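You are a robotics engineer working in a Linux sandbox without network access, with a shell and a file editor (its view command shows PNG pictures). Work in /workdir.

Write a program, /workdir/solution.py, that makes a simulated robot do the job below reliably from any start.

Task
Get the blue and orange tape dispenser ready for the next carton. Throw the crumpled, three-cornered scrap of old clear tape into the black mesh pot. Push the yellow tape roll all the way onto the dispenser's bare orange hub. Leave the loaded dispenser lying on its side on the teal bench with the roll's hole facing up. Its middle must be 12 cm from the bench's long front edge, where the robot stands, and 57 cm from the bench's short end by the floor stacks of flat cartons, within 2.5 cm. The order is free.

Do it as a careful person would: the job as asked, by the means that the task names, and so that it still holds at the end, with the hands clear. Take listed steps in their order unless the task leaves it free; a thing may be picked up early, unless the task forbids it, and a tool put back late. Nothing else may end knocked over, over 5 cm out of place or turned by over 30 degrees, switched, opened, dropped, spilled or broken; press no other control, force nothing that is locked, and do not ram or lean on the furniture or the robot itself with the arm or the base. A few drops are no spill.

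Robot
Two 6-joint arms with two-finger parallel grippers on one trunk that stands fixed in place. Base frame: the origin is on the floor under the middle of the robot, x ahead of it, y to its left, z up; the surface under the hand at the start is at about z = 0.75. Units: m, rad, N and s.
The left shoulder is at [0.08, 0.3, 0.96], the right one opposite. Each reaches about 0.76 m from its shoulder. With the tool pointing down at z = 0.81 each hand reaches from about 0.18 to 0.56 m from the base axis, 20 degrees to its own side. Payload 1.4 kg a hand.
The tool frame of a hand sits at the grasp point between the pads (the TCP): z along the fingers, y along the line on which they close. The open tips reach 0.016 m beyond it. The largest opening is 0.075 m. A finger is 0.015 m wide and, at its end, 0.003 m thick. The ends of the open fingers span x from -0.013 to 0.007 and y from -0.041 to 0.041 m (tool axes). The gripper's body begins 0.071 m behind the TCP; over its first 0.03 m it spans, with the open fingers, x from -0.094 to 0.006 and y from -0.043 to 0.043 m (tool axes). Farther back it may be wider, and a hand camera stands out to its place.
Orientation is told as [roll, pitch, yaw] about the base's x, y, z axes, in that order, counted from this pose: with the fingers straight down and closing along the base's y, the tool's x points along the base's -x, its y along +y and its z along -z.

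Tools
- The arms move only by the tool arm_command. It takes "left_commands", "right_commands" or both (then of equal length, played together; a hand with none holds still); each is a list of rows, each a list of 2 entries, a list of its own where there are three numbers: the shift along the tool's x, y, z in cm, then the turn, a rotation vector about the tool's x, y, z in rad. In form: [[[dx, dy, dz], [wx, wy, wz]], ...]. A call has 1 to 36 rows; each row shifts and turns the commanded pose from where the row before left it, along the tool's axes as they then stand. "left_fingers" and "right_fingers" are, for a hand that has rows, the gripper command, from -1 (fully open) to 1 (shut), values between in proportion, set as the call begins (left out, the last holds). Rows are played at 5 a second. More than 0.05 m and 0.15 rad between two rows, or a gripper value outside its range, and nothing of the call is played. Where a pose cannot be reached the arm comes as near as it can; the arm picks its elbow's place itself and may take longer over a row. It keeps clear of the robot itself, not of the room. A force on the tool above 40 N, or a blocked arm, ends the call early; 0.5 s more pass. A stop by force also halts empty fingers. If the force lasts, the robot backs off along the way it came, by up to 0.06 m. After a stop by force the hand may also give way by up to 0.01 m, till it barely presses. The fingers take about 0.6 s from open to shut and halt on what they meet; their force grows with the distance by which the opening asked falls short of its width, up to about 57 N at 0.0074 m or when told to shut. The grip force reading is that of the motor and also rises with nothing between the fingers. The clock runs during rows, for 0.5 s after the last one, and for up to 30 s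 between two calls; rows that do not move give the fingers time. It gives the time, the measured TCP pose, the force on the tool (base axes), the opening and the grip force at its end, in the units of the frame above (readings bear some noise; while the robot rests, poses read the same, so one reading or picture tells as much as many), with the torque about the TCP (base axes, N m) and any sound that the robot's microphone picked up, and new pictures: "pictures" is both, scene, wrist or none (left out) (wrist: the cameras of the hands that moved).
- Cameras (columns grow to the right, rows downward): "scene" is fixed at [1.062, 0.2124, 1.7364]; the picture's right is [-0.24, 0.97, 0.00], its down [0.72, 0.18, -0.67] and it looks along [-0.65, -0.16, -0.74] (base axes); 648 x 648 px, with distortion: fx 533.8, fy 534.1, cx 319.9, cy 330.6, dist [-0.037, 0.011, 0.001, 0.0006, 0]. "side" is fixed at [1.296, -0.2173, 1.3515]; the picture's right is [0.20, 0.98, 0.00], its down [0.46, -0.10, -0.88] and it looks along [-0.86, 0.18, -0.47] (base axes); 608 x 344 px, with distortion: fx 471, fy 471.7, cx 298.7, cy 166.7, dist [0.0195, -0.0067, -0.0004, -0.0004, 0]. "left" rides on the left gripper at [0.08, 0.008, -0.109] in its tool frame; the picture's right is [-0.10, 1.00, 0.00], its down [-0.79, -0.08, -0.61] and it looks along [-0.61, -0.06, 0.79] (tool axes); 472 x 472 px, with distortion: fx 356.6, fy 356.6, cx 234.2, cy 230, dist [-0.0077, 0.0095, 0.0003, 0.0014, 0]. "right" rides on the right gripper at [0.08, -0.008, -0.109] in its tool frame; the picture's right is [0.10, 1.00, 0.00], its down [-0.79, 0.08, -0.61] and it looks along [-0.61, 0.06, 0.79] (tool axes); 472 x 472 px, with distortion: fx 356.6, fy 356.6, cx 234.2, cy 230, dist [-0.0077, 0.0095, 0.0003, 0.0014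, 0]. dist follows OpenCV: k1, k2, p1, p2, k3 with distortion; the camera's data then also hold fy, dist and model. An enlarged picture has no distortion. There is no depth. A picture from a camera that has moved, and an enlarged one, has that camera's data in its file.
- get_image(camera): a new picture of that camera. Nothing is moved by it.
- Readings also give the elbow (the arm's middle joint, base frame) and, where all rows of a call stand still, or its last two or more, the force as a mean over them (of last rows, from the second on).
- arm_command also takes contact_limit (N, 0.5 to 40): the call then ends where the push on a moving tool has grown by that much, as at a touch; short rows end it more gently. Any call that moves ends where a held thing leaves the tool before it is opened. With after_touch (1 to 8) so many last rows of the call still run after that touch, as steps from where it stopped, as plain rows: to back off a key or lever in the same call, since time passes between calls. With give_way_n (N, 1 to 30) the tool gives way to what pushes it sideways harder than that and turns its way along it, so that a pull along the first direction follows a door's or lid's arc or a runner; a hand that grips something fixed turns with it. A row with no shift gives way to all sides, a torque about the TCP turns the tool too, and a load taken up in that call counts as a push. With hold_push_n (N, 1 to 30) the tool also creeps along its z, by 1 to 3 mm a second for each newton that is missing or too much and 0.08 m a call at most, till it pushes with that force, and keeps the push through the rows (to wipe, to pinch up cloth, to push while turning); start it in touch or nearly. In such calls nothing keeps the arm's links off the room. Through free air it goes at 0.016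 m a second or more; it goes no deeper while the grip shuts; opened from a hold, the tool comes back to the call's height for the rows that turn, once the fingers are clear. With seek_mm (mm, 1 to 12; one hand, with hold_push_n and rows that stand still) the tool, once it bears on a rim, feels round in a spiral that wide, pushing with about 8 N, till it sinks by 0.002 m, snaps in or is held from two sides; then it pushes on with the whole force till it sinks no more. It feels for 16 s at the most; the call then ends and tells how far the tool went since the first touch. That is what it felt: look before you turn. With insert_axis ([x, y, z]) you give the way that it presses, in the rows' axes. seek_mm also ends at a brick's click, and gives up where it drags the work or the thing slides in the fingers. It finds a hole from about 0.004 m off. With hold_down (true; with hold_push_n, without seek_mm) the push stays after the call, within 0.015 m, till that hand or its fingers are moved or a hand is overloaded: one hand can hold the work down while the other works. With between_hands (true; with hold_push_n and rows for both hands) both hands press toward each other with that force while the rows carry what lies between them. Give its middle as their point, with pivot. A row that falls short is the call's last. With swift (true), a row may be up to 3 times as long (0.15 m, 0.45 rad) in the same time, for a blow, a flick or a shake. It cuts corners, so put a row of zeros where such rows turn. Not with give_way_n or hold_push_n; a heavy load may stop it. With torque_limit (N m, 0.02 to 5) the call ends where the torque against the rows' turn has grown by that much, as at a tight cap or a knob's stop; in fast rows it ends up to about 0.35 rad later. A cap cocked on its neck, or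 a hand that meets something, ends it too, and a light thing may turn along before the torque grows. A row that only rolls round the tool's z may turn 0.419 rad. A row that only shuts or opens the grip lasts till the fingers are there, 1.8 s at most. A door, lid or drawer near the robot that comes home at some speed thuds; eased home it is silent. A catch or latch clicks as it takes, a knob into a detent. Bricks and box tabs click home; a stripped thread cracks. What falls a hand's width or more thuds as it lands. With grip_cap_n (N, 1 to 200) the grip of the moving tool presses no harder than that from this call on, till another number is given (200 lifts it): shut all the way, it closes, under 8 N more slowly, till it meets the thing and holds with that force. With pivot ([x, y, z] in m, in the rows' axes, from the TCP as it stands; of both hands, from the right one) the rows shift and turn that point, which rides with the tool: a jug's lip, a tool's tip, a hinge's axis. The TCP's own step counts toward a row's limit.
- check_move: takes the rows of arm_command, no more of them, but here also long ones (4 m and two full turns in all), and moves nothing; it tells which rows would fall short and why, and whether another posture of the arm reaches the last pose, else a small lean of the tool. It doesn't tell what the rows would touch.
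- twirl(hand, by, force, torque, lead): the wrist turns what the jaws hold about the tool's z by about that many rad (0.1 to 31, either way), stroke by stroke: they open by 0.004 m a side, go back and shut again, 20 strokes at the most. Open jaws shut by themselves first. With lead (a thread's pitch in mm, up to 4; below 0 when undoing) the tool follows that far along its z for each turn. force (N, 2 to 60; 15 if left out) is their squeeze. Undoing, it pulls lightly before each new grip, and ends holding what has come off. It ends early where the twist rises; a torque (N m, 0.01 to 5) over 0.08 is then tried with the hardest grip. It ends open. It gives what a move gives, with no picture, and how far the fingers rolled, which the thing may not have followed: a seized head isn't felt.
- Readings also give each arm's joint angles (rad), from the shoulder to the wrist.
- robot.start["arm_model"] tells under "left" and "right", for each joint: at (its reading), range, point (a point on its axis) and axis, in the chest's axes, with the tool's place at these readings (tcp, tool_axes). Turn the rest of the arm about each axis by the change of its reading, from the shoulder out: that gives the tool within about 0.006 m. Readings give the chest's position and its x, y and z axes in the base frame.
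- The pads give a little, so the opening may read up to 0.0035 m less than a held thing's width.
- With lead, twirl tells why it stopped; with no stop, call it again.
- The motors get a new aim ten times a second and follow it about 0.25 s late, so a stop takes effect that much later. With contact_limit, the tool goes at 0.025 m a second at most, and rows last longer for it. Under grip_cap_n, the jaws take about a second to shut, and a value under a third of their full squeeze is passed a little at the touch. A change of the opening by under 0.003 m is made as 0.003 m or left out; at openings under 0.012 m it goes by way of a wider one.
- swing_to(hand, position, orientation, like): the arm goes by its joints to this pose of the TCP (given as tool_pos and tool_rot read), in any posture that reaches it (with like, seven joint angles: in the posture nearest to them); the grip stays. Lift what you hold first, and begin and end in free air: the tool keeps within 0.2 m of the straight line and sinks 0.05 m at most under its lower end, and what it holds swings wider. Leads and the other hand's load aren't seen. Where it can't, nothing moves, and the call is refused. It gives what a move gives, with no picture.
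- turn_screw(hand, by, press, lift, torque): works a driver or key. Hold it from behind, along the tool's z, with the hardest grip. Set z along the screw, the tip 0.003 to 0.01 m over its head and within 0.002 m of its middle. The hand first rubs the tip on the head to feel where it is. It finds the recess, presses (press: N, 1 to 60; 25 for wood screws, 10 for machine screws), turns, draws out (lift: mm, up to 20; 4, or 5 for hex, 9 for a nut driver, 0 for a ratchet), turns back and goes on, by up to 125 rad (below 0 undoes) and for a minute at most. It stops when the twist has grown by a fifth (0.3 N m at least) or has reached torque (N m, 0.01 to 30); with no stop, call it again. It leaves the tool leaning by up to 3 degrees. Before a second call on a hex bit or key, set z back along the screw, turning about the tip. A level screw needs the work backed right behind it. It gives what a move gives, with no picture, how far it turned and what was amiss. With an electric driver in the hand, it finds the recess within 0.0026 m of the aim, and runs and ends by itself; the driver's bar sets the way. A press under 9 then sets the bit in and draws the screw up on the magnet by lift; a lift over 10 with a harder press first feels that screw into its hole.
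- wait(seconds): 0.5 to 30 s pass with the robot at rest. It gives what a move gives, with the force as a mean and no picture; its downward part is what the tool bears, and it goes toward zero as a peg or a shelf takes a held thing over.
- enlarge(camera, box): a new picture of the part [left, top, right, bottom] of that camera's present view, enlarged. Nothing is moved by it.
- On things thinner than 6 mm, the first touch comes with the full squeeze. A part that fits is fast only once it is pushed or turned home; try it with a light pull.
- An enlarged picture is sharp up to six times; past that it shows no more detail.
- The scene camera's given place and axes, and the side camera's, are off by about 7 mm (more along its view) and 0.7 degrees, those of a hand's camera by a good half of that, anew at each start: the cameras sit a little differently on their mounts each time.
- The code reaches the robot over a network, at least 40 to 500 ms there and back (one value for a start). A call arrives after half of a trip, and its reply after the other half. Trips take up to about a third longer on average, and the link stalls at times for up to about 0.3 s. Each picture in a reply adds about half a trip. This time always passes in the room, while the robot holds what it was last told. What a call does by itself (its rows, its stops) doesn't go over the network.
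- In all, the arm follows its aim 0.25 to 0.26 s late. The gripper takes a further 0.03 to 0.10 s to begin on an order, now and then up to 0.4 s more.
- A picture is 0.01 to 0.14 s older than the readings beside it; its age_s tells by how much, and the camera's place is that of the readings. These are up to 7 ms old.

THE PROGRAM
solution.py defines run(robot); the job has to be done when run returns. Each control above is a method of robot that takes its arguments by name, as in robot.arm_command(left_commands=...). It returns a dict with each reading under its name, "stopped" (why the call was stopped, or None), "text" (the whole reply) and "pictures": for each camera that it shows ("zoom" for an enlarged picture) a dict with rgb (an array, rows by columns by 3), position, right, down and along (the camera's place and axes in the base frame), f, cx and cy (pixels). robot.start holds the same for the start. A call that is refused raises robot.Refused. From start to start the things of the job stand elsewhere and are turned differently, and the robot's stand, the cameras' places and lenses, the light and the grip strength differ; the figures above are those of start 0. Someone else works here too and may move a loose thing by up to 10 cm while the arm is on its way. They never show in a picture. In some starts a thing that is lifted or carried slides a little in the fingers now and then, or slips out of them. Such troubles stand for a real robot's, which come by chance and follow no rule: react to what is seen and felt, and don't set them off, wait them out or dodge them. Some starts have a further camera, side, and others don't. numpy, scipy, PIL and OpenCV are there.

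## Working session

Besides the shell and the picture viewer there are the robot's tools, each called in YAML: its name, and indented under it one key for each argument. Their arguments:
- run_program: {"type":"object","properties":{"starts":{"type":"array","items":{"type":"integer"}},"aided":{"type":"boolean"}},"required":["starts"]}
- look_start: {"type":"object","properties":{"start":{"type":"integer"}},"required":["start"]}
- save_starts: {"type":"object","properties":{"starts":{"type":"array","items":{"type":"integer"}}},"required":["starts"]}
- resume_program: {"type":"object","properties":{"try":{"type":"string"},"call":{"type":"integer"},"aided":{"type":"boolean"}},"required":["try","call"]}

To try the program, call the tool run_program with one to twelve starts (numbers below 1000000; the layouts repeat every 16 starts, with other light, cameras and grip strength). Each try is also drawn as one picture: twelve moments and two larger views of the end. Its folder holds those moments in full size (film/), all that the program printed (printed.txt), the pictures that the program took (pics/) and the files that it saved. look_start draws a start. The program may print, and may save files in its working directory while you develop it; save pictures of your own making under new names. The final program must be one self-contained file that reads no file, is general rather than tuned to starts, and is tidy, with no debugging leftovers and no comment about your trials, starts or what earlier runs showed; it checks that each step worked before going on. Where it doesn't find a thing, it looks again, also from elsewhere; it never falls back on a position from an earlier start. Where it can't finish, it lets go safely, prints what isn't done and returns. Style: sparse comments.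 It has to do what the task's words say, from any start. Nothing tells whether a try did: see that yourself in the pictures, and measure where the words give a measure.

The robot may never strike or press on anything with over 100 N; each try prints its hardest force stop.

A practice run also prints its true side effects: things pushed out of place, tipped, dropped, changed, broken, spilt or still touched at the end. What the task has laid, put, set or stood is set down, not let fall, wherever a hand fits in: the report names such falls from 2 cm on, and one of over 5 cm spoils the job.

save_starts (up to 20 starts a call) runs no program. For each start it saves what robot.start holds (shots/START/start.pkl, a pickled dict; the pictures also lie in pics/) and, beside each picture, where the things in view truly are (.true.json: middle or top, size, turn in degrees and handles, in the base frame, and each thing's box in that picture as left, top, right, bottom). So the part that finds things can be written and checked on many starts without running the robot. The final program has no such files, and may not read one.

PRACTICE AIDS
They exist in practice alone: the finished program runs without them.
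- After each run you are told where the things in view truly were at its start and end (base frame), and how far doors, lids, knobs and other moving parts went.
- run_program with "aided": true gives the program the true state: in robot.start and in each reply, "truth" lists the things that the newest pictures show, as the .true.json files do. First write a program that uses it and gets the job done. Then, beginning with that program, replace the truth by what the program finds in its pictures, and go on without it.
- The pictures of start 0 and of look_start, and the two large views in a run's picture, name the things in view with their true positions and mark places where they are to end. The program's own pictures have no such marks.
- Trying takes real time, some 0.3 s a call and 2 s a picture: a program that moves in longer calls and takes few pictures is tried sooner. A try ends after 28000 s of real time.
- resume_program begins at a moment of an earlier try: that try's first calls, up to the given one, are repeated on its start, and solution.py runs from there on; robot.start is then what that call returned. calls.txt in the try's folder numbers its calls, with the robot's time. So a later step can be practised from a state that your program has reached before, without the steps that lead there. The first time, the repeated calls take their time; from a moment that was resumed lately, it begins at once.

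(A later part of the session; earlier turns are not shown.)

```bash
cd /workdir && cat dev/p3.py
```

```text
# The job

class Scene:
    """Where things lie; of each the clearest sighting is kept."""

    def __init__(self):
        self.roll = self.hub = self.yaw = self.pot = self.scrap = None
        self.loaded, self.merits = False, {}

    def offer(self, thing, merit, **found):
        if merit > self.merits.get(thing, 0):
            self.merits[thing] = merit
            vars(self).update(found)

    @property
    def middle(self):
        return self.hub + turn(self.yaw * UP) @ MIDDLE

    @property
    def roll_astray(self):
        return self.roll and not self.loaded and (slant(self.roll.n) > 5 or self.roll.c[2] > ROLL_TOP + 0.015)

    def posts(self, but=''):
        """The things as upright cylinders."""
        posts = []
        if self.pot is not None and 'pot' not in but:
            posts.append((*self.pot[:2], 0.04, POT_TOP))
        if self.roll and not self.loaded and 'roll' not in but:
            posts.append((*self.roll.c[:2], 0.05, self.roll.c[2]))
        if self.hub is not None and 'dispenser' not in but:
            posts += dispenser_posts(self.hub, self.yaw)
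        if self.scrap and 'scrap' not in but:
            posts.append((*self.scrap[0][:2], 0.04, BENCH + 0.011))
        return posts


class Job:
    def __init__(self, robot):
        self.robot = robot
        self.arms = self.left, self.right = Arm(robot, 'left'), Arm(robot, 'right')
        self.scene, self.eyes = Scene(), []
        self.corner = self.goal = None
        self.empty_pot, self.false_scraps = {}, []
        self.binned = self.scrap_lost = self.seated = False
        self.rest = None    # where the thing in hand is to be put down if a step fails

    # Looking

    def park(self):
        for arm in sorted(self.arms, key=lambda arm: abs(arm.p[1])):
            arm.park()

    def level_eyes(self):
        """Sets the fixed cameras level and to scale by a ring on the bench, and brings them to agree on its place."""
        self.eyes = [Eye(self.robot, name) for name in ('scene', 'side') if name in self.robot.start['pictures']]
        if ONLY: self.eyes = [e for e in self.eyes if e.name in ONLY]  #DBG
        for model, z in ((ROLL, ROLL_TOP), (HUB, HUB_TOP)):
            marks = {}
            for eye in self.eyes:
                _, c = ring_place(eye.whole, model, np.array([0.43, 0, z]), 0.4, [1])
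                ring = Ring(eye.zoom(c - 0.02 * UP, (0.06, 0.06, 0.03)), model, c)
                print('  level', eye.name, ring.c, np.degrees(ring.n[:2]), round(ring.seen, 2))  #DBG
                if ring.seen > 0.6 and slant(ring.n) < 3:
                    tilt = swing(ring.n, UP)
                    marks[eye] = tilt, eye.whole.pos + tilt @ (ring.c - eye.whole.pos)
            if marks:
                agreed = at_height(np.mean([c for _, c in marks.values()], 0), z)
                for eye, (tilt, c) in marks.items():
                    eye.adjust(tilt, agreed - c)
                self.eyes = list(marks)
                return

    def find_goal(self):
        views = sorted((eye.whole for eye in self.eyes), key=lambda view: -view.steepness(np.array([0.3, -0.2, BENCH])))
        edges = [bench_edges(view) for view in views]
        front = next((front for front, _ in edges if front is not None), None)
        end = next((end for _, end in edges if end is not None), None)
        print('  edges', [[None if e is None else (len(e), e.mean(0)) for e in pair] for pair in edges])  #DBG
        if NO_END: end = None  #DBG
        if front is None:
            front = self.look_for_edge(0, [(x, -0.1) for x in (0.25, 0.33, 0.18)], -np.pi / 2)
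        if end is None:
            end = self.look_for_edge(1, [(front[:, 0].mean() + 0.14, y) for y in (-0.55, -0.47, -0.63)], 0)
        slope = np.polyfit(front[:, 1], front[:, 0], 1)[0] if len(front) > 150 else 0
        inward, along = unit([1, -slope, 0]), unit([slope, 1, 0])
        self.corner = (front @ inward).mean() * inward + (end @ along).mean() * along + BENCH * UP
        self.goal = self.corner + FROM_FRONT * inward + (FROM_END - END_MARGIN) * along
        print('  goal', self.goal, 'corner', self.corner, 'slope', np.degrees(slope))  #DBG

    def look_for_edge(self, which, places, yaw):
        """Finds an edge of the bench with the right hand's camera, then measures it from close above."""
        arm, R = self.right, tool_axes(yaw)
        for x, y in places:
            arm.travel(np.array([x, y, TRAVEL]), R, look=True)
            edge = bench_edges(arm.view())[which]
            if edge is not None:
                p = np.array([x, y, BENCH + 0.06])
                p[which] = edge[:, which].mean()
                if which == 1:
                    arm.move((p, R), look=True)
                    closer = bench_edges(arm.view())[which]
                    print('  wrist edge', edge.mean(0), None if closer is None else closer.mean(0))  #DBG
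                    edge = edge if closer is None else closer
                return edge
        raise Retry("the bench's edges were not found")

    def scrap_may_lie(self, P):
        d = P - self.corner
        ok = (d[..., 0] > 0) & (d[..., 0] < BENCH_DEPTH - 0.02) & (d[..., 1] > 0.16)
        for place in self.false_scraps:
            ok &= np.linalg.norm((P - place) * FLAT, axis=-1) > 0.02
        return ok

    def take_in(self, view, around, half, eye=None, arm=None):
        """Adds to the scene what a view shows."""
        scene = self.scene
        trust = view.steepness(around) * (1 if eye else 0.3)
        roll = find_ring(view, ROLL, at_height(around, ROLL_TOP), half, (1, 1.05, 1.1))
        hubs = []
        if roll:
            if arm and roll.c[2] < ROLL_TOP + 0.02:
                arm.true_up(view, roll)
            scene.offer('roll', trust * roll.seen, roll=roll)
            if slant(roll.n) < 8 and roll.c[2] < HUB_TOP + 0.04:
                hubs.append((at_height(roll.c, HUB_TOP), roll.seen, True))
        hub = find_ring(view, HUB, at_height(around, HUB_TOP), half, [1])
        if hub and slant(hub.n) < 10 and not (roll and norm((hub.c - roll.c) * FLAT) < 0.02):
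            hubs.append((view.onto(hub.c, HUB_TOP), hub.seen, False))
        for c, seen, loaded in hubs:
            score, yaw = dispenser_yaw(view, c)
            print('     yaw', round(score, 2), round(np.degrees(yaw)), loaded)  #DBG
            if score > 0.3:
                scene.offer('dispenser', trust * seen, hub=c, yaw=yaw, loaded=loaded)
        score, pot = find_pot(view, around, half)
        print('     pot', round(score, 2), pot)  #DBG
        if score > 0.3:
            scene.offer('pot', trust * score, pot=pot)
            if eye and not self.binned:
                pale = pot_paleness(view, pot)
                gain = pale - ndi.grey_dilation(self.empty_pot.setdefault(eye.name, pale), (5, 5))
                print('     in pot', (gain > 0.12).sum())  #DBG
                self.binned = (gain > 0.12).sum() > 50
        if not self.binned:
            score, c, a = find_scrap(view, around, half, 0.002, self.scrap_may_lie)
            print('     scrap', round(score, 2), c, round(np.degrees(a)))  #DBG
            if score > 0.68:
                scene.offer('scrap', score - 0.6 + 0.1 * trust, scrap=(c, a))

    def complete(self):
        scene = self.scene
        scrap_known = self.binned or scene.pot is not None and (scene.scrap or self.scrap_lost)
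        return scrap_known and scene.roll and (scene.hub is not None or scene.roll_astray)

    def survey(self):
        """Looks the bench over with the hands out of the way, and with their cameras too if a thing is not found."""
        self.park()
        last, self.scene = self.scene, Scene()
        around, half = self.corner + [BENCH_DEPTH / 2, 0.5, 0], (0.2, 0.42)
        print('survey', self.left.reply['time'], self.right.reply['time'])  #DBG
        for eye in self.eyes:
            self.take_in(eye.zoom(around + 0.03 * UP, (*half, 0.04)), around, half, eye=eye)
        for arm, along in ((self.right, 0.3), (self.right, 0.5), (self.left, 0.55), (self.left, 0.75)):
            for inward in (0.11, 0.25):
                if self.complete():
                    break
                (self.left if arm is self.right else self.right).park()
                around = self.corner + [inward, along, 0]
                R = tool_axes(0.6 * bearing(around - arm.base), 0.2)
                arm.travel(*arm.over(around - 0.22 * R[:, 2] - 0.03 * R[:, 0], R), look=True)
                self.take_in(arm.view(), around, 0.22, arm=arm)
        if self.binned:
            self.scene.scrap = None
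        self.scrap_lost = not self.binned and not self.scene.scrap
        self.seated &= self.scene.loaded
        if self.scene.pot is None:
            self.scene.pot = last.pot
        self.park()
        s = self.scene; print('  scene: roll', s.roll and s.roll.c, 'hub', s.hub, s.yaw and round(np.degrees(s.yaw)), 'loaded', s.loaded, 'pot', s.pot, 'scrap', s.scrap, 'binned', self.binned, 'off', s.hub is not None and (1000 * (s.middle - self.goal)[:2]).round(1))  #DBG

    def sight(self, arm, model, c, flat=True):
        """A ring that ought to be near c, as the hand's camera sees it."""
        view = arm.view()
        ring = find_ring(view, model, c, 0.09)
        if not ring or norm(ring.c - c) > 0.04:
            raise Retry('a thing is no longer where it was seen')
        if flat:
            arm.true_up(view, ring)
        return ring

    def posts(self, but=''):
        pole = self.corner + [0.33, 0.035, 0]
        return self.scene.posts(but) + [(*pole[:2], 0.035, 2.0)]

    # Taking and letting go

    def let_go(self):
        """Puts down what is in hand and draws the fingers out."""
        for arm in self.arms:
            if arm.holding and arm.opening > 0.003 and self.rest:
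                try:
                    self.rest()
                except Retry as trouble:
                    print('while putting down:', trouble)
            arm.load = (0.0, np.zeros(3))
            if arm.holding:
                arm.grip(min(0.075, max(0.03, arm.opening + 0.016)))
        self.rest = None

    @staticmethod
    def check_hold(arm, thing):
        if arm.opening < 0.003:
            raise Retry(f'the {thing} is not in the hand')

    @staticmethod
    def pinch_poses(pinch, c, n, R, side):
        """The poses for the first look, the second look and the pinch; `side` is +1 if the tool's y points outward."""
        p = c + side * pinch.radius * R[:, 1] - pinch.depth * n - TIP * (R[:, 2] @ n) * n + 0.005 * np.cross(n, R[:, 1])
        return [(p - back * R[:, 2], R) for back in (0.1, 0.04, 0)]

    def pinch(self, arm, pinch, ring_c, ring_n, R, side):
        """Takes a ring by its wall; gives the ring as it lay."""
        flat = slant(ring_n) < 5
        arm.travel(*self.pinch_poses(pinch, ring_c, ring_n, R, side)[0], opening=pinch.opening, look=True)
        ring = self.sight(arm, pinch.model, ring_c, flat)
        arm.move(self.pinch_poses(pinch, ring.c, ring.n, R, side)[1], speed=0.12, look=True)
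        last, ring = ring, self.sight(arm, pinch.model, ring.c, flat)
        if norm(ring.c - last.c) > 0.012:
            raise Retry('a thing has been moved')
        p, _ = self.pinch_poses(pinch, ring.c, ring.n, R, side)[2]
        arm.move((p, R), speed=0.06)
        if norm(arm.p - p) > 0.009:
            raise Retry('the fingers met something')
        arm.grip(0, grip_cap_n=200, pictures='wrist')
        self.check_hold(arm, 'ring')
        arm.load = (pinch.weight, arm.R.T @ (ring.c - arm.p))
        return ring

    def in_hand(self, arm, model, held):
        """The ring in the fingers, given its middle and axis in the tool's axes as last seen, which are brought up to date."""
        self.check_hold(arm, 'ring')
        view, c, n = arm.view(), arm.p + arm.R @ held[0], arm.R @ held[1]
        ring = Ring(view, model, c, n, slack=0.008)
        if ring.seen < 0.5:
            tries = [Ring(view, model, c - drop * UP, unit(n + tilt * d), slack=0.008)
                     for drop, tilt in ((0.006, 0.15), (0.014, 0.3)) for d in circle(0, UP, 1, 0, np.arange(4) * np.pi / 2)]
            ring = max([ring, *tries], key=lambda ring: ring.seen)
        print('     held', ring.c, np.degrees(ring.n[:2]).round(1), round(ring.seen, 2), 'in tool', (1000 * arm.R.T @ (ring.c - arm.p)).round(1))  #DBG
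        if ring.seen < 0.35:
            raise Retry('the ring in the hand cannot be made out')
        held[:] = arm.R.T @ (ring.c - arm.p), arm.R.T @ ring.n
        return ring

    # The scrap

    @staticmethod
    def scrap_poses(c, a, R):
        p = at_height(c - 0.008 * heading(a), BENCH + 0.012 + 0.012 * abs(R[2, 1]))
        return [(p - back * R[:, 2], R) for back in (0.12, 0.045, 0)]

    @staticmethod
    def pot_poses(pot, yaw, lean, side, pour, offset):
        """The poses for a look at the pot, for tipping the scrap over it, and for letting go."""
        look, R = tool_axes(yaw, lean), tool_axes(yaw, pour)
        p = pot - (R @ offset) * FLAT
        return [(pot - look @ [0.02, 0.04 * side, 0.095], look), (p + 0.075 * UP, R), (p + 0.026 * UP, R)]

    def bin_scrap(self):
        (c, a), pot = self.scene.scrap, self.scene.pot
        if pot is None:
            raise NoWay('the pot was not found')
        others, posts = self.posts('scrap'), self.posts()

        def pour_plan(arm, lean, flip):
            pour, offset = min(lean + 1, 1.2), tool_axes(0, lean).T @ [-0.016 if flip else -0.024, 0, -0.01]
            straight = bearing(pot - arm.base)
            return cheapest([(abs(aside) + tip, lambda *way: arm.strain(self.pot_poses(pot, *way), 0.04, posts),
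                              (straight + aside, tip, arm.outward, pour, offset))
                             for aside, tip in product((0, 0.4, -0.4, 0.8, -0.8, 1.2, -1.2), (0, 0.25, 0.5, 0.7))], 'the pot')

        def further(arm, R, lean, flip, opening):
            cost = arm.strain(self.scrap_poses(c, a, R), opening, others)
            try:
                return cost + (cost < np.inf and not pour_plan(arm, lean, flip))
            except NoWay:
                return np.inf

        arm, R, lean, flip, opening = cheapest([
            (2 * (arm is self.left) + 0.2 * flip + 1.5 * abs(lean) + 2 * abs(skew) + 4 * abs(cant) + 0.2 * (opening < 0.05), further,
             (arm, tool_axes(a + skew + np.pi * (not flip), lean) @ turn([cant, 0, 0]), lean, flip, opening))
            for arm, flip, lean, skew, cant, opening
            in product(self.arms, (False, True), (0, 0.2, -0.2, 0.4, -0.4), (0, 0.25, -0.25), (0, 0.13, -0.13, 0.25, -0.25), (0.058, 0.046))], 'the scrap')
        way = pour_plan(arm, lean, flip)

        for step in range(2):
            pose = self.scrap_poses(c, a, R)[step]
            arm.move(pose, speed=0.12, look=True) if step else arm.travel(*pose, opening=opening, look=True)
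            score, seen, turned = find_scrap(arm.view(), c, 0.1, 0.001, lambda P: np.linalg.norm(P - c, axis=-1) < 0.045)
            print('     scrap', round(score, 2), seen, round(np.degrees(turned)))  #DBG
            if score < 0.6:
                self.false_scraps += [c] * (not step)
                raise Retry('the scrap is not where it was seen')
            if abs(wrap(turned - a)) > 0.5:
                raise Retry('the scrap does not lie as it was seen')
            c, a, R = seen, turned, turn(wrap(turned - a) * UP) @ R
        pick = self.scrap_poses(c, a, R)[2]
        arm.move((pick[0] - 0.012 * R[:, 2], R), speed=0.07)
        arm.move(pick, speed=0.03)
        arm.grip(0, rows=8, grip_cap_n=15)
        self.check_hold(arm, 'scrap')
        self.rest = lambda: arm.travel(pick[0] + 0.005 * UP, R, speed=0.1)

        arm.travel(*self.pot_poses(pot, *way)[0], look=True)
        self.check_hold(arm, 'scrap')
        score, pot = find_pot(arm.view(), pot, 0.17)
        print('     pot', round(score, 2), pot)  #DBG
        if score < 0.3:
            raise Retry('the pot is not where it was seen')
        if norm(pot - self.scene.pot) > 0.04:
            way = pour_plan(arm, lean, flip)
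        _, tipped, release = self.pot_poses(pot, *way)
        arm.move(tipped)
        self.check_hold(arm, 'scrap')
        arm.move(release, speed=0.07)
        arm.grip(arm.opening + 0.016, rows=5)
        arm.move(tipped, speed=0.1)

    # The dispenser

    def carry_ways(self):
        """Ways over the bench for the dispenser, as (cost, hub's places, turn at the end)."""
        scene, posts, ways = self.scene, self.posts('dispenser'), []
        detours = [np.zeros(3)] + [r * heading(a) for r in (0.04, 0.08, 0.13) for a in np.arange(8) * np.pi / 4]
        for spin, detour in product((0, 0.4, -0.4, 0.9, -0.9), detours):
            end = at_height(self.goal - turn((scene.yaw + spin) * UP) @ MIDDLE, HUB_TOP)
            via = (scene.hub + end) / 2 + detour
            line = np.vstack([np.linspace(scene.hub, via, 9)[1:], np.linspace(via, end, 9)[1:]])
            free = min(gap(dispenser_posts(c, scene.yaw + spin * (k + 1) / 16), posts) for k, c in enumerate(line))
            if free > 0.004 and 0.04 < via[0] - self.corner[0] < BENCH_DEPTH - 0.04:
                ways.append((2 * abs(spin) + 10 * norm(detour) + 100 * max(0, 0.018 - free), (via, end), spin))
        return sorted(ways, key=lambda way: way[0])[:3]

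    def place_dispenser(self):
        scene, posts = self.scene, self.posts('dispenser')
        pinch, top = (ON_BOTH, scene.roll.c) if scene.loaded else (ON_HUB, scene.hub)

        def carry_poses(p, R, places, spin, hub):
            return [(c + turn(s * spin * UP) @ (p - hub), turn(s * spin * UP) @ R) for c, s in zip(places, (0.5, 1))]

        def further(arm, R, side, places, spin):
            poses = self.pinch_poses(pinch, top, UP, R, side)
            return arm.strain(poses + carry_poses(*poses[2], places, spin, scene.hub), pinch.opening, posts)

        arm, R, side, places, spin = cheapest([
            (cost + 0.5 * (arm is self.right) + 1.5 * lean + 0.4 * abs(aside - 0.5) + 0.3 * abs(aside), further,
             (arm, tool_axes(scene.yaw + BARE_SIDE + aside - side * np.pi / 2, lean), side, places, spin))
            for (cost, places, spin), arm, side, aside, lean
            in product(self.carry_ways(), self.arms, (1, -1), np.arange(-0.75, 0.8, 0.25), (0, 0.15, 0.3, 0.45, 0.6))], "the dispenser's place")

        lay = self.pinch(arm, pinch, top, UP, R, side)
        floor, shift = arm.p[2], (lay.c - top) * FLAT
        held = [arm.R.T @ (lay.c - arm.p), arm.R.T @ UP]
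        gripped = self.in_hand(arm, pinch.model, held)

        def set_down():
            arm.load = (0.0, np.zeros(3))
            arm.move((at_height(arm.p, floor), arm.R), speed=0.03)

        self.rest = set_down
        arm.move((arm.p + 0.014 * UP, R), speed=0.04, look=True)
        ring = self.in_hand(arm, pinch.model, held)
        hub = at_height(ring.c, HUB_TOP)
        poses = carry_poses(at_height(arm.p, floor + 0.014), R, [c + shift for c in places], spin, hub)
        arm.move(*poses, speed=0.07, look=True)
        ring = self.in_hand(arm, pinch.model, held)
        arm.load = (0.0, np.zeros(3))
        down = at_height(places[1] + shift, gripped.c[2] - 0.001) - ring.c
        arm.move((at_height(arm.p + down, max(arm.p[2] + down[2], floor - 0.002)), poses[1][1]), speed=0.03)
        arm.grip(pinch.opening)
        arm.move((arm.p + 0.04 * UP, arm.R), speed=0.08)

    # The roll

    @staticmethod
    def roll_pose(held, R, bottom, n):
        """The hand's pose, near the axes R, that puts the middle of the roll's underside there, with the axis n."""
        R = swing(R @ held[1], n) @ R
        return bottom + ROLL_HEIGHT * n - R @ held[0], R

    def load_roll(self):
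        scene, posts = self.scene, self.posts('roll')
        roll, bare = scene.roll, scene.yaw + BARE_SIDE

        def further(arm, R, side, R_hub):
            high = self.pinch_poses(ON_ROLL, scene.hub + 0.08 * UP, UP, R_hub, side)[2:]
            low = self.pinch_poses(ON_ROLL, scene.hub + 0.015 * UP, UP, R_hub, side)[2:]
            return max(arm.strain(self.pinch_poses(ON_ROLL, roll.c, UP, R, side), ON_ROLL.opening, posts),
                       arm.strain(high + low, ON_ROLL.opening, self.posts('roll dispenser')))

        arm, R, side, R_hub = cheapest([
            (0.5 * (arm is self.right) + 2.5 * lean + 0.5 * abs(aside - 0.25) + 0.7 * abs(spin), further,
             (arm, tool_axes(bare + aside + spin - side * np.pi / 2, lean), side, tool_axes(bare + aside - side * np.pi / 2, lean)))
            for arm, side, aside, spin, lean
            in product(self.arms, (1, -1), np.arange(-0.75, 0.8, 0.25), (0, 0.5, -0.5, 1, -1, 1.6, -1.6), (0, 0.15, 0.3, 0.45))], 'the roll')

        arm.travel(*self.pinch_poses(ON_ROLL, scene.hub + 0.07 * UP, UP, R_hub, side)[2], opening=ON_ROLL.opening, look=True)
        hub = self.sight(arm, HUB, scene.hub).c
        lay = self.pinch(arm, ON_ROLL, roll.c, UP, R, side)
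        held = [arm.R.T @ (lay.c - arm.p), arm.R.T @ UP]
        home = self.in_hand(arm, ROLL, held).c - ROLL_HEIGHT * UP
        hover = hub[2] + 0.024

        def put_back():
            here = arm.p + arm.R @ (held[0] - ROLL_HEIGHT * held[1])
            if norm((here - home) * FLAT) > 0.02:
                arm.move(self.roll_pose(held, arm.R, at_height(here, hover), UP), self.roll_pose(held, R, at_height(home, hover), UP), speed=0.1)
            arm.move(self.roll_pose(held, R, home, UP), speed=0.05)

        self.rest = put_back
        arm.move((arm.p + (hover - home[2]) * UP, R), speed=0.08, look=True)
        self.in_hand(arm, ROLL, held)
        for _ in range(3):
            hub = self.aim_roll(arm, held, R_hub, hub, hover)
            if self.thread_roll(arm, held, R_hub, hub, heading(bare + 0.15)):
                break
            arm.move((at_height(arm.p, arm.p[2] + 0.03), arm.R), speed=0.05)
        else:
            raise Retry('the roll did not go onto the hub')
        arm.load = (0.0, np.zeros(3))
        arm.move(self.roll_pose(held, R_hub, hub - 0.034 * UP, UP), speed=0.035)
        arm.grip(0.032)
        arm.move((arm.p + 0.04 * UP, arm.R), speed=0.08)
        scene.hub, scene.loaded = hub, True
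        self.press_roll(arm)

    def aim_roll(self, arm, held, R, hub, hover):
        """Holds the roll over the hub and looks at the hub's rim through it."""
        arm.move(self.roll_pose(held, R, at_height(hub, hover), UP), speed=0.1, look=True)
        roll, view = self.in_hand(arm, ROLL, held), arm.view()
        rim = Ring(view, HUB_IN_BORE, hub, slack=0.007, free=2, hidden=roll.hides)
        print('     through the bore', (1000 * (rim.c - hub)).round(1), round(rim.seen, 2))  #DBG
        if rim.seen < 0.1 or norm(rim.c - hub) > 0.012:
            raise Retry('the hub is not under the roll')
        return rim.c

    def thread_roll(self, arm, held, R, hub, out):
        """Hooks the tilted roll over the hub from its bare side, slides it home and rights it."""
        def pose(height, aside, tilt):
            return self.roll_pose(held, R, hub + height * UP + aside * out, unit(UP + np.tan(np.radians(tilt)) * out))

        arm.move(pose(0.012, 0.006, 10), speed=0.06, look=True)
        self.in_hand(arm, ROLL, held)
        arm.move(pose(0.001, 0.006, 10), pose(0.001, -0.006, 10), pose(-0.005, -0.005, 3), pose(-0.016, -0.001, 0), speed=0.025, look=True)
        roll = self.in_hand(arm, ROLL, held)
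        bottom = roll.c - ROLL_HEIGHT * roll.n
        print('     roll bottom', (1000 * (bottom - hub)).round(1), round(slant(roll.n), 1))  #DBG
        return bottom[2] < hub[2] - 0.009 and slant(roll.n) < 6

    def press_roll(self, near=None):
        """Pushes the roll home with two fingertips, and looks how deep the hub's rim lies in it."""
        scene, posts = self.scene, self.posts('dispenser')
        top = scene.hub + SEATED * UP

        def poses(c, R, out):
            tips = c + 0.022 * out - R @ [0.003, 0, TIP]
            return [(c - R @ [0.025, 0, 0.085], R), (tips + 0.012 * UP, R), (tips - 0.003 * UP, R)]

        arm, R, out = cheapest([
            (3 * (arm is not (near or self.left)) + 2 * lean + abs(aside), lambda arm, R, out: arm.strain(poses(top, R, out), 0.073, posts),
             (arm, tool_axes(scene.yaw + BARE_SIDE + aside + flip, lean), heading(scene.yaw + BARE_SIDE + aside)))
            for arm, flip, aside, lean in product(self.arms, (0, np.pi), np.arange(-1.5, 1.6, 0.3), (0, 0.2, 0.4))], 'the roll on its hub')
        if near and arm is not near:
            near.park()
        arm.travel(*poses(top, R, out)[0], opening=0.073, look=True)
        roll = self.sight(arm, ROLL, top)
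        for force in (14, 24, 30):
            look, over, touch = poses(roll.c, R, out)
            arm.move(over, speed=0.1)
            arm.move(touch, speed=0.03)
            arm.push(-force * UP)
            arm.push(0 * UP)
            arm.move(over, look, speed=0.1, look=True)
            roll = self.sight(arm, ROLL, roll.c, flat=False)
            rim = Ring(arm.view(), HUB_IN_BORE, roll.c - 0.013 * roll.n, roll.n, free=3, hidden=roll.hides)
            print('     seat', round(1000 * (roll.c - rim.c) @ roll.n, 1), round(rim.seen, 2), round(slant(roll.n), 1))  #DBG
            self.seated = rim.seen > 0.2 and (roll.c - rim.c) @ roll.n < SEATED + 0.0035
            if self.seated:
                return
        raise Retry('the roll is not fully home')

    # The whole

    def undone(self, within=0.025):
        """What is left to do, each with the step that can do it as things lie, or None."""
        scene, left = self.scene, []
        if not self.binned:
            left.append(('the scrap is not seen in the pot', scene.scrap and self.bin_scrap))
        if scene.hub is None or norm((scene.middle - self.goal) * FLAT) > within:
            left.append(('the dispenser is not on its place', scene.hub is not None and not scene.roll_astray and self.place_dispenser))
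        if not self.seated:
            ready = scene.roll and scene.hub is not None and not scene.roll_astray
            left.append(('the roll is not home on the hub', self.press_roll if scene.loaded else ready and self.load_roll))
        return left

    def work(self):
        self.park()
        self.level_eyes()
        self.find_goal()
        tries = Counter()
        while True:
            self.survey()
            for what, step in self.undone(within=0.014):
                if not step or tries[what] >= 6:
                    continue
                print('STEP', step.__name__)  #DBG
                try:
                    step()
                except NoWay as trouble:
                    print(trouble)
                    continue
                except Retry as trouble:
                    print(trouble)
                tries[what] += 1
                self.let_go()
                break
            else:
                return


def run(robot):
    LOG.append(robot.start)  #DBG
    job = Job(robot)
    for action in (job.work, job.let_go, job.park):
        try:
            action()
        except (Retry, robot.Refused) as trouble:
            print(trouble)
        except Exception:  #DBG
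            traceback.print_exc()  #DBG
    left = [what for what, _ in job.undone()]
    print('Not done: ' + '; '.join(left) if left else 'Done.')
    pickle.dump([{k: v for k, v in r.items() if k != 'pictures'} for r in LOG], open('log.pkl', 'wb'))  #DBG
ONLY, NO_END = None, False  #DBG
```

```bash
cd /workdir && cat dev/p2.py && cat dev/e3.py | sed -n 1,200p
```

```text
# Moving

class Arm:
    """One arm: kinematics, moves that allow for the soft joints and their friction, and its camera."""
    JOINTS = [0, 1, 3, 4, 5, 6]
    PLAY = np.array([3.0, 11.0, 7.0, 5.5, 4.0, 4.0]) * 1e-3     # rad lost to friction
    GIVE = 1 / np.array([80.0, 80.0, 80.0, 10.0, 10.0, 10.0])   # rad per N m

    def __init__(self, robot, side):
        self.robot, self.side = robot, side
        model, chest = robot.start['arm_model'][side], np.array(robot.start['chest position'])
        self.q0, self.limits = np.array(model['at'])[self.JOINTS], np.array(model['range'])[self.JOINTS]
        self.limits[2, 0] = max(self.limits[2, 0], 0.5)
        self.points = np.array(model['point'])[self.JOINTS] + chest
        self.axes = np.array([unit(a) for a in np.array(model['axis'])[self.JOINTS]])
        self.base, self.outward = self.points[0], np.sign(self.points[0, 1])
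        self.p0 = np.array(model['tcp']) + chest
        self.R0 = Rotation.from_matrix(np.array(model['tool_axes']).T).as_matrix()
        self.level = np.eye(3)            # takes the orientation as read to the true one
        self.lag = np.zeros(6)            # by how much the joints trail their command
        self.load = (0.0, np.zeros(3))    # the weight borne, and where in the tool's axes
        self.holding = False
        self.read(robot.start)

    def forward(self, q):
        R, t, axes, points = np.eye(3), np.zeros(3), [], []
        for axis, point, angle in zip(self.axes, self.points, q - self.q0):
            axes.append(R @ axis)
            points.append(R @ point + t)
            step = turn(axis * angle)
            t, R = t + R @ (point - step @ point), R @ step
        p = R @ self.p0 + t
        return p, R @ self.R0, np.vstack([np.cross(axes, p - np.array(points)).T, np.transpose(axes)])

    def solve(self, p, R, q=None, margin=0.03):
        """Joint angles for a pose, or None."""
        if q is None:
            azimuth = bearing(p - 0.2 * R[:, 2] - self.base)
            roll = wrap(bearing(np.cross(R[:, 1], UP)) - azimuth)
            q = self.q0 + [azimuth * self.axes[0, 2], 0, 0, 0, 0, roll * self.axes[5, 2]]
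        R = self.level.T @ R
        for _ in range(20):
            at, axes, J = self.forward(q)
            miss = np.r_[p - at, rotvec(R @ axes.T)]
            if np.abs(miss).max() < 2e-5:
                return q if self.room(q) > margin else None
            d = np.linalg.solve(J.T @ J + 1e-5 * np.eye(6), J.T @ miss)
            q = np.clip(q + d * min(1, 0.6 / np.abs(d).max()), self.limits[:, 0] - 0.2, self.limits[:, 1] + 0.2)
        return None

    def room(self, q):
        return min((q - self.limits[:, 0]).min(), (self.limits[:, 1] - q).min())

    def read(self, reply):
        self.reply = reply
        self.p = np.array(reply[self.side + '_tool_pos'])
        self.R_read = Rotation.from_euler('xyz', reply[self.side + '_tool_rot']).as_matrix() @ DOWNWARD
        self.opening = reply[self.side + '_opening']
        q = np.array(reply[self.side + '_joint angles'])[self.JOINTS]
        exact = self.solve(self.p, self.R, q, -1)
        self.q = q if exact is None else exact

    @property
    def R(self):
        return self.level @ self.R_read

    def call(self, rows, opening=None, **options):
        if opening is not None:
            options[self.side + '_fingers'] = float(np.clip(1 - opening / 0.0375, -1, 1))
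        reply = self.robot.arm_command(**{self.side + '_commands': rows}, **options)
        self.read(reply)
        LOG.append(reply)  #DBG
        return reply['stopped']

    def grip(self, opening, rows=4, **options):
        aim = self.q + self.lag
        stopped = self.call([STILL] * rows, opening, **options)
        self.lag = self.sag(self.q) if stopped else aim - self.q
        self.holding = opening == 0
        print('   grip', self.side, self.reply['time'], opening, '->', self.opening, self.reply[self.side + '_gripper_force'], self.p, stopped or '')  #DBG

    def trace(self, poses, speed):
        """Joint angles, a row apart, along straight lines through the poses."""
        path, p0, R0 = [self.q], self.p, self.R
        for p, R in poses:
            end = self.solve(p, R)
            if end is None:
                raise Retry(f'the {self.side} hand cannot reach {np.round(p, 3)}')
            w = rotvec(R0.T @ R)
            n = int(np.ceil(max(norm(p - p0) / (0.2 * speed), norm(w) / min(0.14, 1.2 * speed), 1e-6)))
            steps = np.r_[0.45, np.ones(n - 1), 0.45] if n > 1 else np.ones(1)
            shares = np.cumsum(steps) / steps.sum()
            leg = [path[-1]]
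            for s in shares:
                q = self.solve(p0 + s * (p - p0), R0 @ turn(s * w), leg[-1], 0.0)
                if q is None or np.abs(q - leg[-1]).max() > 0.5:
                    leg = np.linspace(path[-1], end, max(n, int(np.abs(end - path[-1]).max() / 0.12)) + 2)
                    break
                leg.append(q)
            path.extend(leg[1:])
            p0, R0 = p, R
        return path

    def sag(self, q, force=np.zeros(3)):
        """The lead that the joints need to bear the load and to exert a force at the fingertips."""
        _, R, J = self.forward(q)
        weight, arm = self.load[0] * UP, R @ self.load[1]
        return self.GIVE * (J.T @ np.r_[weight + force, np.cross(arm, weight) + np.cross(TIP * R[:, 2], force)])

    def move(self, *poses, speed=0.17, opening=None, look=False):
        """Goes through the poses (position, axes)."""
        path = self.trace(poses, speed)
        play, aims = np.clip(self.lag - self.sag(self.q), -2 * self.PLAY, 2 * self.PLAY), []
        for before, q in zip(path, path[1:]):
            play = np.clip(play + 6 * (q - before), np.minimum(play, -self.PLAY), np.maximum(play, self.PLAY))
            if np.abs(q - before).max() > 0.03:
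                play = np.clip(play, -self.PLAY, self.PLAY)
            aims.append(q + play + self.sag(q))
        self.follow(aims, opening, look)
        print('   move', self.side, self.reply['time'], self.p, 'miss', (1000 * (self.p - poses[-1][0])).round(1), np.degrees(rotvec(self.R @ poses[-1][1].T)).round(1), 'f', self.reply[self.side + '_ft_force'], 'op', self.opening)  #DBG

    def push(self, force):
        """Leans on what the fingertips touch, with a force that grows evenly."""
        lead = self.sag(self.q, force)
        self.follow([self.q + self.lag + s * (lead - self.lag) for s in np.linspace(0, 1, 7)[1:]], None, False)
        print('   push', self.side, self.reply['time'], self.p, 'f', self.reply[self.side + '_ft_force'])  #DBG

    def follow(self, aims, opening, look):
        rows, stopped = [], None
        p0, R0, _ = self.forward(self.q + self.lag)
        for q in aims:
            p, R, _ = self.forward(q)
            w = rotvec(R0.T @ R)
            n = int(max(norm(p - p0) / 0.048, norm(w) / 0.147)) + 1
            rows += [[(100 * (R0 @ turn(w * k / n)).T @ (p - p0) / n).tolist(), (w / n).tolist()] for k in range(n)]
            p0, R0 = p, R
        while rows and not stopped:
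            now, rows = rows[:36], rows[36:]
            stopped = self.call(now, opening, pictures='wrist' if look and not rows else 'none')
        self.lag = self.sag(self.q) if stopped else aims[-1] - self.q
        if stopped:
            raise Retry(f'the {self.side} hand was stopped: {stopped}')

    def over(self, p, R):
        """The pose at travelling height over p, drawn toward the shoulder as far as the reach requires."""
        high = at_height(p, max(p[2], TRAVEL))
        for back in (0, 0.02, 0.04, 0.07):
            q = high + back * unit((self.base - p) * FLAT)
            if self.solve(q, R) is not None:
                return q, R
        return p, R

    def travel(self, p, R, **options):
        """Goes to a pose by way of the travelling height."""
        up = [self.over(self.p, self.R)] if self.p[2] < TRAVEL - 0.01 else []
        down = [self.over(p, R)] if p[2] < TRAVEL - 0.01 else []
        self.move(*up, *down, (p, R), **options)

    def park(self):
        place = self.base * FLAT + [0.16, 0.19 * self.outward, 0.96]
        if norm(self.p - place) > 0.02:
            self.travel(place, tool_axes(0.87 * self.outward), speed=0.23)
        self.level = np.eye(3)

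    def view(self):
        pic = (self.reply.get('pictures') or {}).get(self.side)
        return View(pic or self.robot.get_image(camera=self.side)['pictures'][self.side]).correct(self.level, self.p)

    def true_up(self, view, ring):
        """Takes the axis of a ring that lies flat as the true vertical."""
        if slant(ring.n) < 7:
            fix = swing(ring.n, UP)
            self.level = fix @ self.level
            view.correct(fix, self.p)
            ring.c, ring.n = self.p + fix @ (ring.c - self.p), UP

    def strain(self, poses, opening, posts):
        """A cost for poses near the joints' limits or near things; infinite where they won't do."""
        hand, cost = hand_points(opening), 0.0
        for p, R in poses:
            points = p + hand @ R.T
            free = min(clearance(points, posts), points[hand[:, 2] < -0.03, 2].min() - BENCH)
            q = self.solve(p, R, margin=0.1) if free > 0.004 else None
            if q is None:
                return np.inf
            cost = max(cost, 100 * max(0, 0.025 - free) + 3 * max(0, 0.45 - self.room(q)) + 0.15 * abs(q[5]))
        return cost


def cheapest(options, what):
    """Of options (cost, further cost as a function, choice), the choice with the least sum."""
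    best, choice = np.inf, None
    for cost, further, option in sorted(options, key=lambda o: o[0]):
        if cost >= best:
            break
        cost += further(*option)
        if cost < best:
            best, choice = cost, option
    if choice is None:
        raise NoWay(f'there is no clear way to {what}')
    print('  plan', what, round(best, 2), [o.side if isinstance(o, Arm) else np.round(np.float64(o), 3) for o in choice if np.size(o) < 6], [round(np.degrees(bearing(np.cross(o[:, 1], UP)))) for o in choice if np.size(o) == 9], [(round(slant(-o[:, 2])), round(o[2, 1], 2)) for o in choice if np.size(o) == 9])  #DBG
    return choice
def see(L,model,c,level=True,half=.16):
    v=L.view(); sc,g=ring_places(v,model,c[2],c,half); g=Ring(v,model,g)
    raw=L.level.T@g.n
    if level: L.true_up(v,g)
    print('see',round(sc),g.c,'rawtilt',np.degrees(raw[:2]),round(g.seen,2),round(g.share,2)); return g
def pinch(L,model,c,rm,R,op,depth):
    for h in (.06,.028):
        L.move((c+rm*R[:,1]+h*UP,R),opening=op,pictures='wrist'); c=see(L,model,c).c
    L.move((c+rm*R[:,1]+(TIP-depth)*UP,R),speed=.05)
    L.grip(0,pictures='wrist')
    return see(L,model,c,False).c
def st(n): t=truth()[n]; return (n,t['centre'],t.get('yaw'),t.get('tilt'),t.get('foot_top_z'))
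def scrap(robot):
    A=Arm(robot,'right'); T=truth(); s=T['crumpled tape scrap']; pot=np.array(T['pen pot']['centre']); pot[2]=.848
    yaw=np.radians(s['yaw']+90); c=np.array(s['centre'])+.008*heading(yaw); c[2]=.75
    if abs(wrap(yaw-.6))>1.7: yaw+=np.pi
    R=tool_axes(yaw,0)
    A.move((A.p+.06*UP,A.R),(c+.17*UP,R),(c+.1*UP,R),pictures='both')
    print(st('crumpled tape scrap')); s=truth()['crumpled tape scrap']; c=np.array(s['centre'])+.008*heading(np.radians(s['yaw']+90)); c[2]=.75
    A.move((c+.05*UP,R),opening=.06,pictures='wrist')
    A.move((c+.022*UP,R),speed=.05,pictures='wrist'); zoom(robot,'side',c)
    A.move((c+.010*UP,R),speed=.03,pictures='wrist'); zoom(robot,'side',c)
    A.grip(0,rows=8,pictures='wrist',grip_cap_n=15); zoom(robot,'side',c); print(st('crumpled tape scrap'))
    A.move((c+.06*UP,R),speed=.08,pictures='both'); zoom(robot,'side',c); print(st('crumpled tape scrap'))
    R2=tool_axes(0.1,1.0)
    A.move((c+.18*UP,R),(pot+[-.06,0,.07],tool_axes(.1,.2)),pictures='both'); see_=A.view()
    A.move((pot+.06*UP+.01*heading(.1),R2),pictures='both'); zoom(robot,'side',pot,.13); print(st('crumpled tape scrap'))
    A.move((pot+.01*UP+.01*heading(.1),R2),speed=.05,pictures='both'); zoom(robot,'side',pot,.13); print(st('crumpled tape scrap'))
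    A.grip(.05,pictures='both'); zoom(robot,'side',pot,.13); print(st('crumpled tape scrap'),A.reply['text'][-200:])
    A.move((pot+.06*UP,R2),(pot+[-.02,0,.07],tool_axes(0,.1)),pictures='both'); zoom(robot,'scene',pot-.04*UP)
    A.move(([.3,-.4,.92],tool_axes(0,0)))
def run(robot):
    LOG.append(robot.start)
    scrap(robot)
    T=truth(); L=Arm(robot,'left')
    roll=np.r_[T['new tape roll']['centre'][:2],.798]; hub=np.r_[T['tape hub']['centre'][:2],.794]
    goal=np.array(T['teal bench mat']['top'])+[-.06-.011,-.07+.025,.044]
    for lean in (0,.15,.3,.45,.6):
        R=tool_axes(0,lean)
        if L.solve(hub+[0,.034,.07],R,margin=.15) is not None: break
    print('lean',lean)
    L.move((L.p+[0,0,.02],L.R),(hub+[-.02,.06,.08],R),pictures='wrist')
    c=pinch(L,HUB,see(L,HUB,hub).c,.034,R,.03,.02)
    L.load=(1.5,L.R.T@(c+[.01,-.02,0]-L.p))
    L.move((L.p+.012*UP,R),speed=.04,pictures='wrist'); g=see(L,HUB,c+.012*UP,False)
    d=(goal-c)*[1,1,0]
    L.move((L.p+d,R),speed=.06,pictures='wrist'); g=see(L,HUB,goal+.012*UP,False); print(st('tape dispenser'))
    L.load=(0,np.zeros(3))
    L.move((L.p-(g.c[2]-c[2]+.001)*UP,R),speed=.03,pictures='wrist'); see(L,HUB,goal,False)
    L.grip(.03)
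    L.move((L.p+.05*UP,R),speed=.08,pictures='wrist'); hub=see(L,HUB,goal).c; print(st('tape dispenser'),st('tape hub'))
    R=tool_axes(0,0)
    L.move((roll+[0,.044,.07],R),pictures='wrist')
    c=pinch(L,ROLL,see(L,ROLL,roll).c,.0435,R,.04,.018)
    L.load=(1.3,L.R.T@(c-L.p))
    L.move((L.p+.068*UP,R),speed=.08,pictures='wrist'); g=see(L,ROLL,c+.068*UP,False)
    rc=L.R.T@(g.c-L.p); rn=L.R.T@g.n
    def pose(bottom,n):
        Rn=swing(R@rn,n)@R
        return bottom+ROLL_HEIGHT*n-Rn@rc,Rn
    def report():
        nonlocal rc,rn
        v=L.view(); g=Ring(v,ROLL,L.p+L.R@rc,L.R@rn); rc=L.R.T@(g.c-L.p); rn=L.R.T@g.n
        print('roll bottom',1000*(g.c-ROLL_HEIGHT*g.n-hub),np.degrees(g.n[:2]),round(g.seen,2),st('new tape roll'),st('tape hub')[1])
    out=heading(1.3); tl=lambda a: unit(UP+np.tan(np.radians(a))*out)
    L.move(pose(hub+.022*UP,UP),speed=.1,pictures='wrist'); report()
    L.move(pose(hub+.012*UP+.006*out,tl(10)),speed=.05,pictures='wrist'); report()
    L.move(pose(hub+.001*UP+.006*out,tl(10)),speed=.03,pictures='wrist'); report(); zoom(robot,'side',hub+.02*UP)
    L.move(pose(hub+.001*UP-.006*out,tl(10)),speed=.02,pictures='wrist'); report(); zoom(robot,'side',hub+.02*UP)
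    L.move(pose(hub-.005*UP-.005*out,tl(3)),speed=.02,pictures='wrist'); report(); zoom(robot,'side',hub+.02*UP)
    L.move(pose(hub-.015*UP-.001*out,tl(0)),speed=.03,pictures='wrist'); report()
    L.load=(0,np.zeros(3))
    L.move(pose(hub-.035*UP,tl(0)),speed=.03,pictures='wrist'); report()
    L.push(-8*UP,pictures='wrist'); report()
    L.push(0*UP,pictures='wrist'); report()
    L.grip(.03,pictures='wrist'); report(); print(L.reply['text'][-200:])
    L.move((L.p+.04*UP,R),speed=.08,pictures='wrist'); g=see(L,ROLL,hub+.01*UP)
    L.move((g.c+.03*UP+.044*R[:,1],R),opening=0); L.move((g.c+.016*UP+.044*R[:,1],R),speed=.03)
    for f in (10,20,28,0): L.push(-f*UP,pictures='wrist'); print(st('new tape roll'),L.reply['text'][-100:])
    L.move((L.p+.05*UP,R),speed=.08,pictures='both'); zoom(robot,'side',hub); zoom(robot,'scene',hub)
    dump()
```

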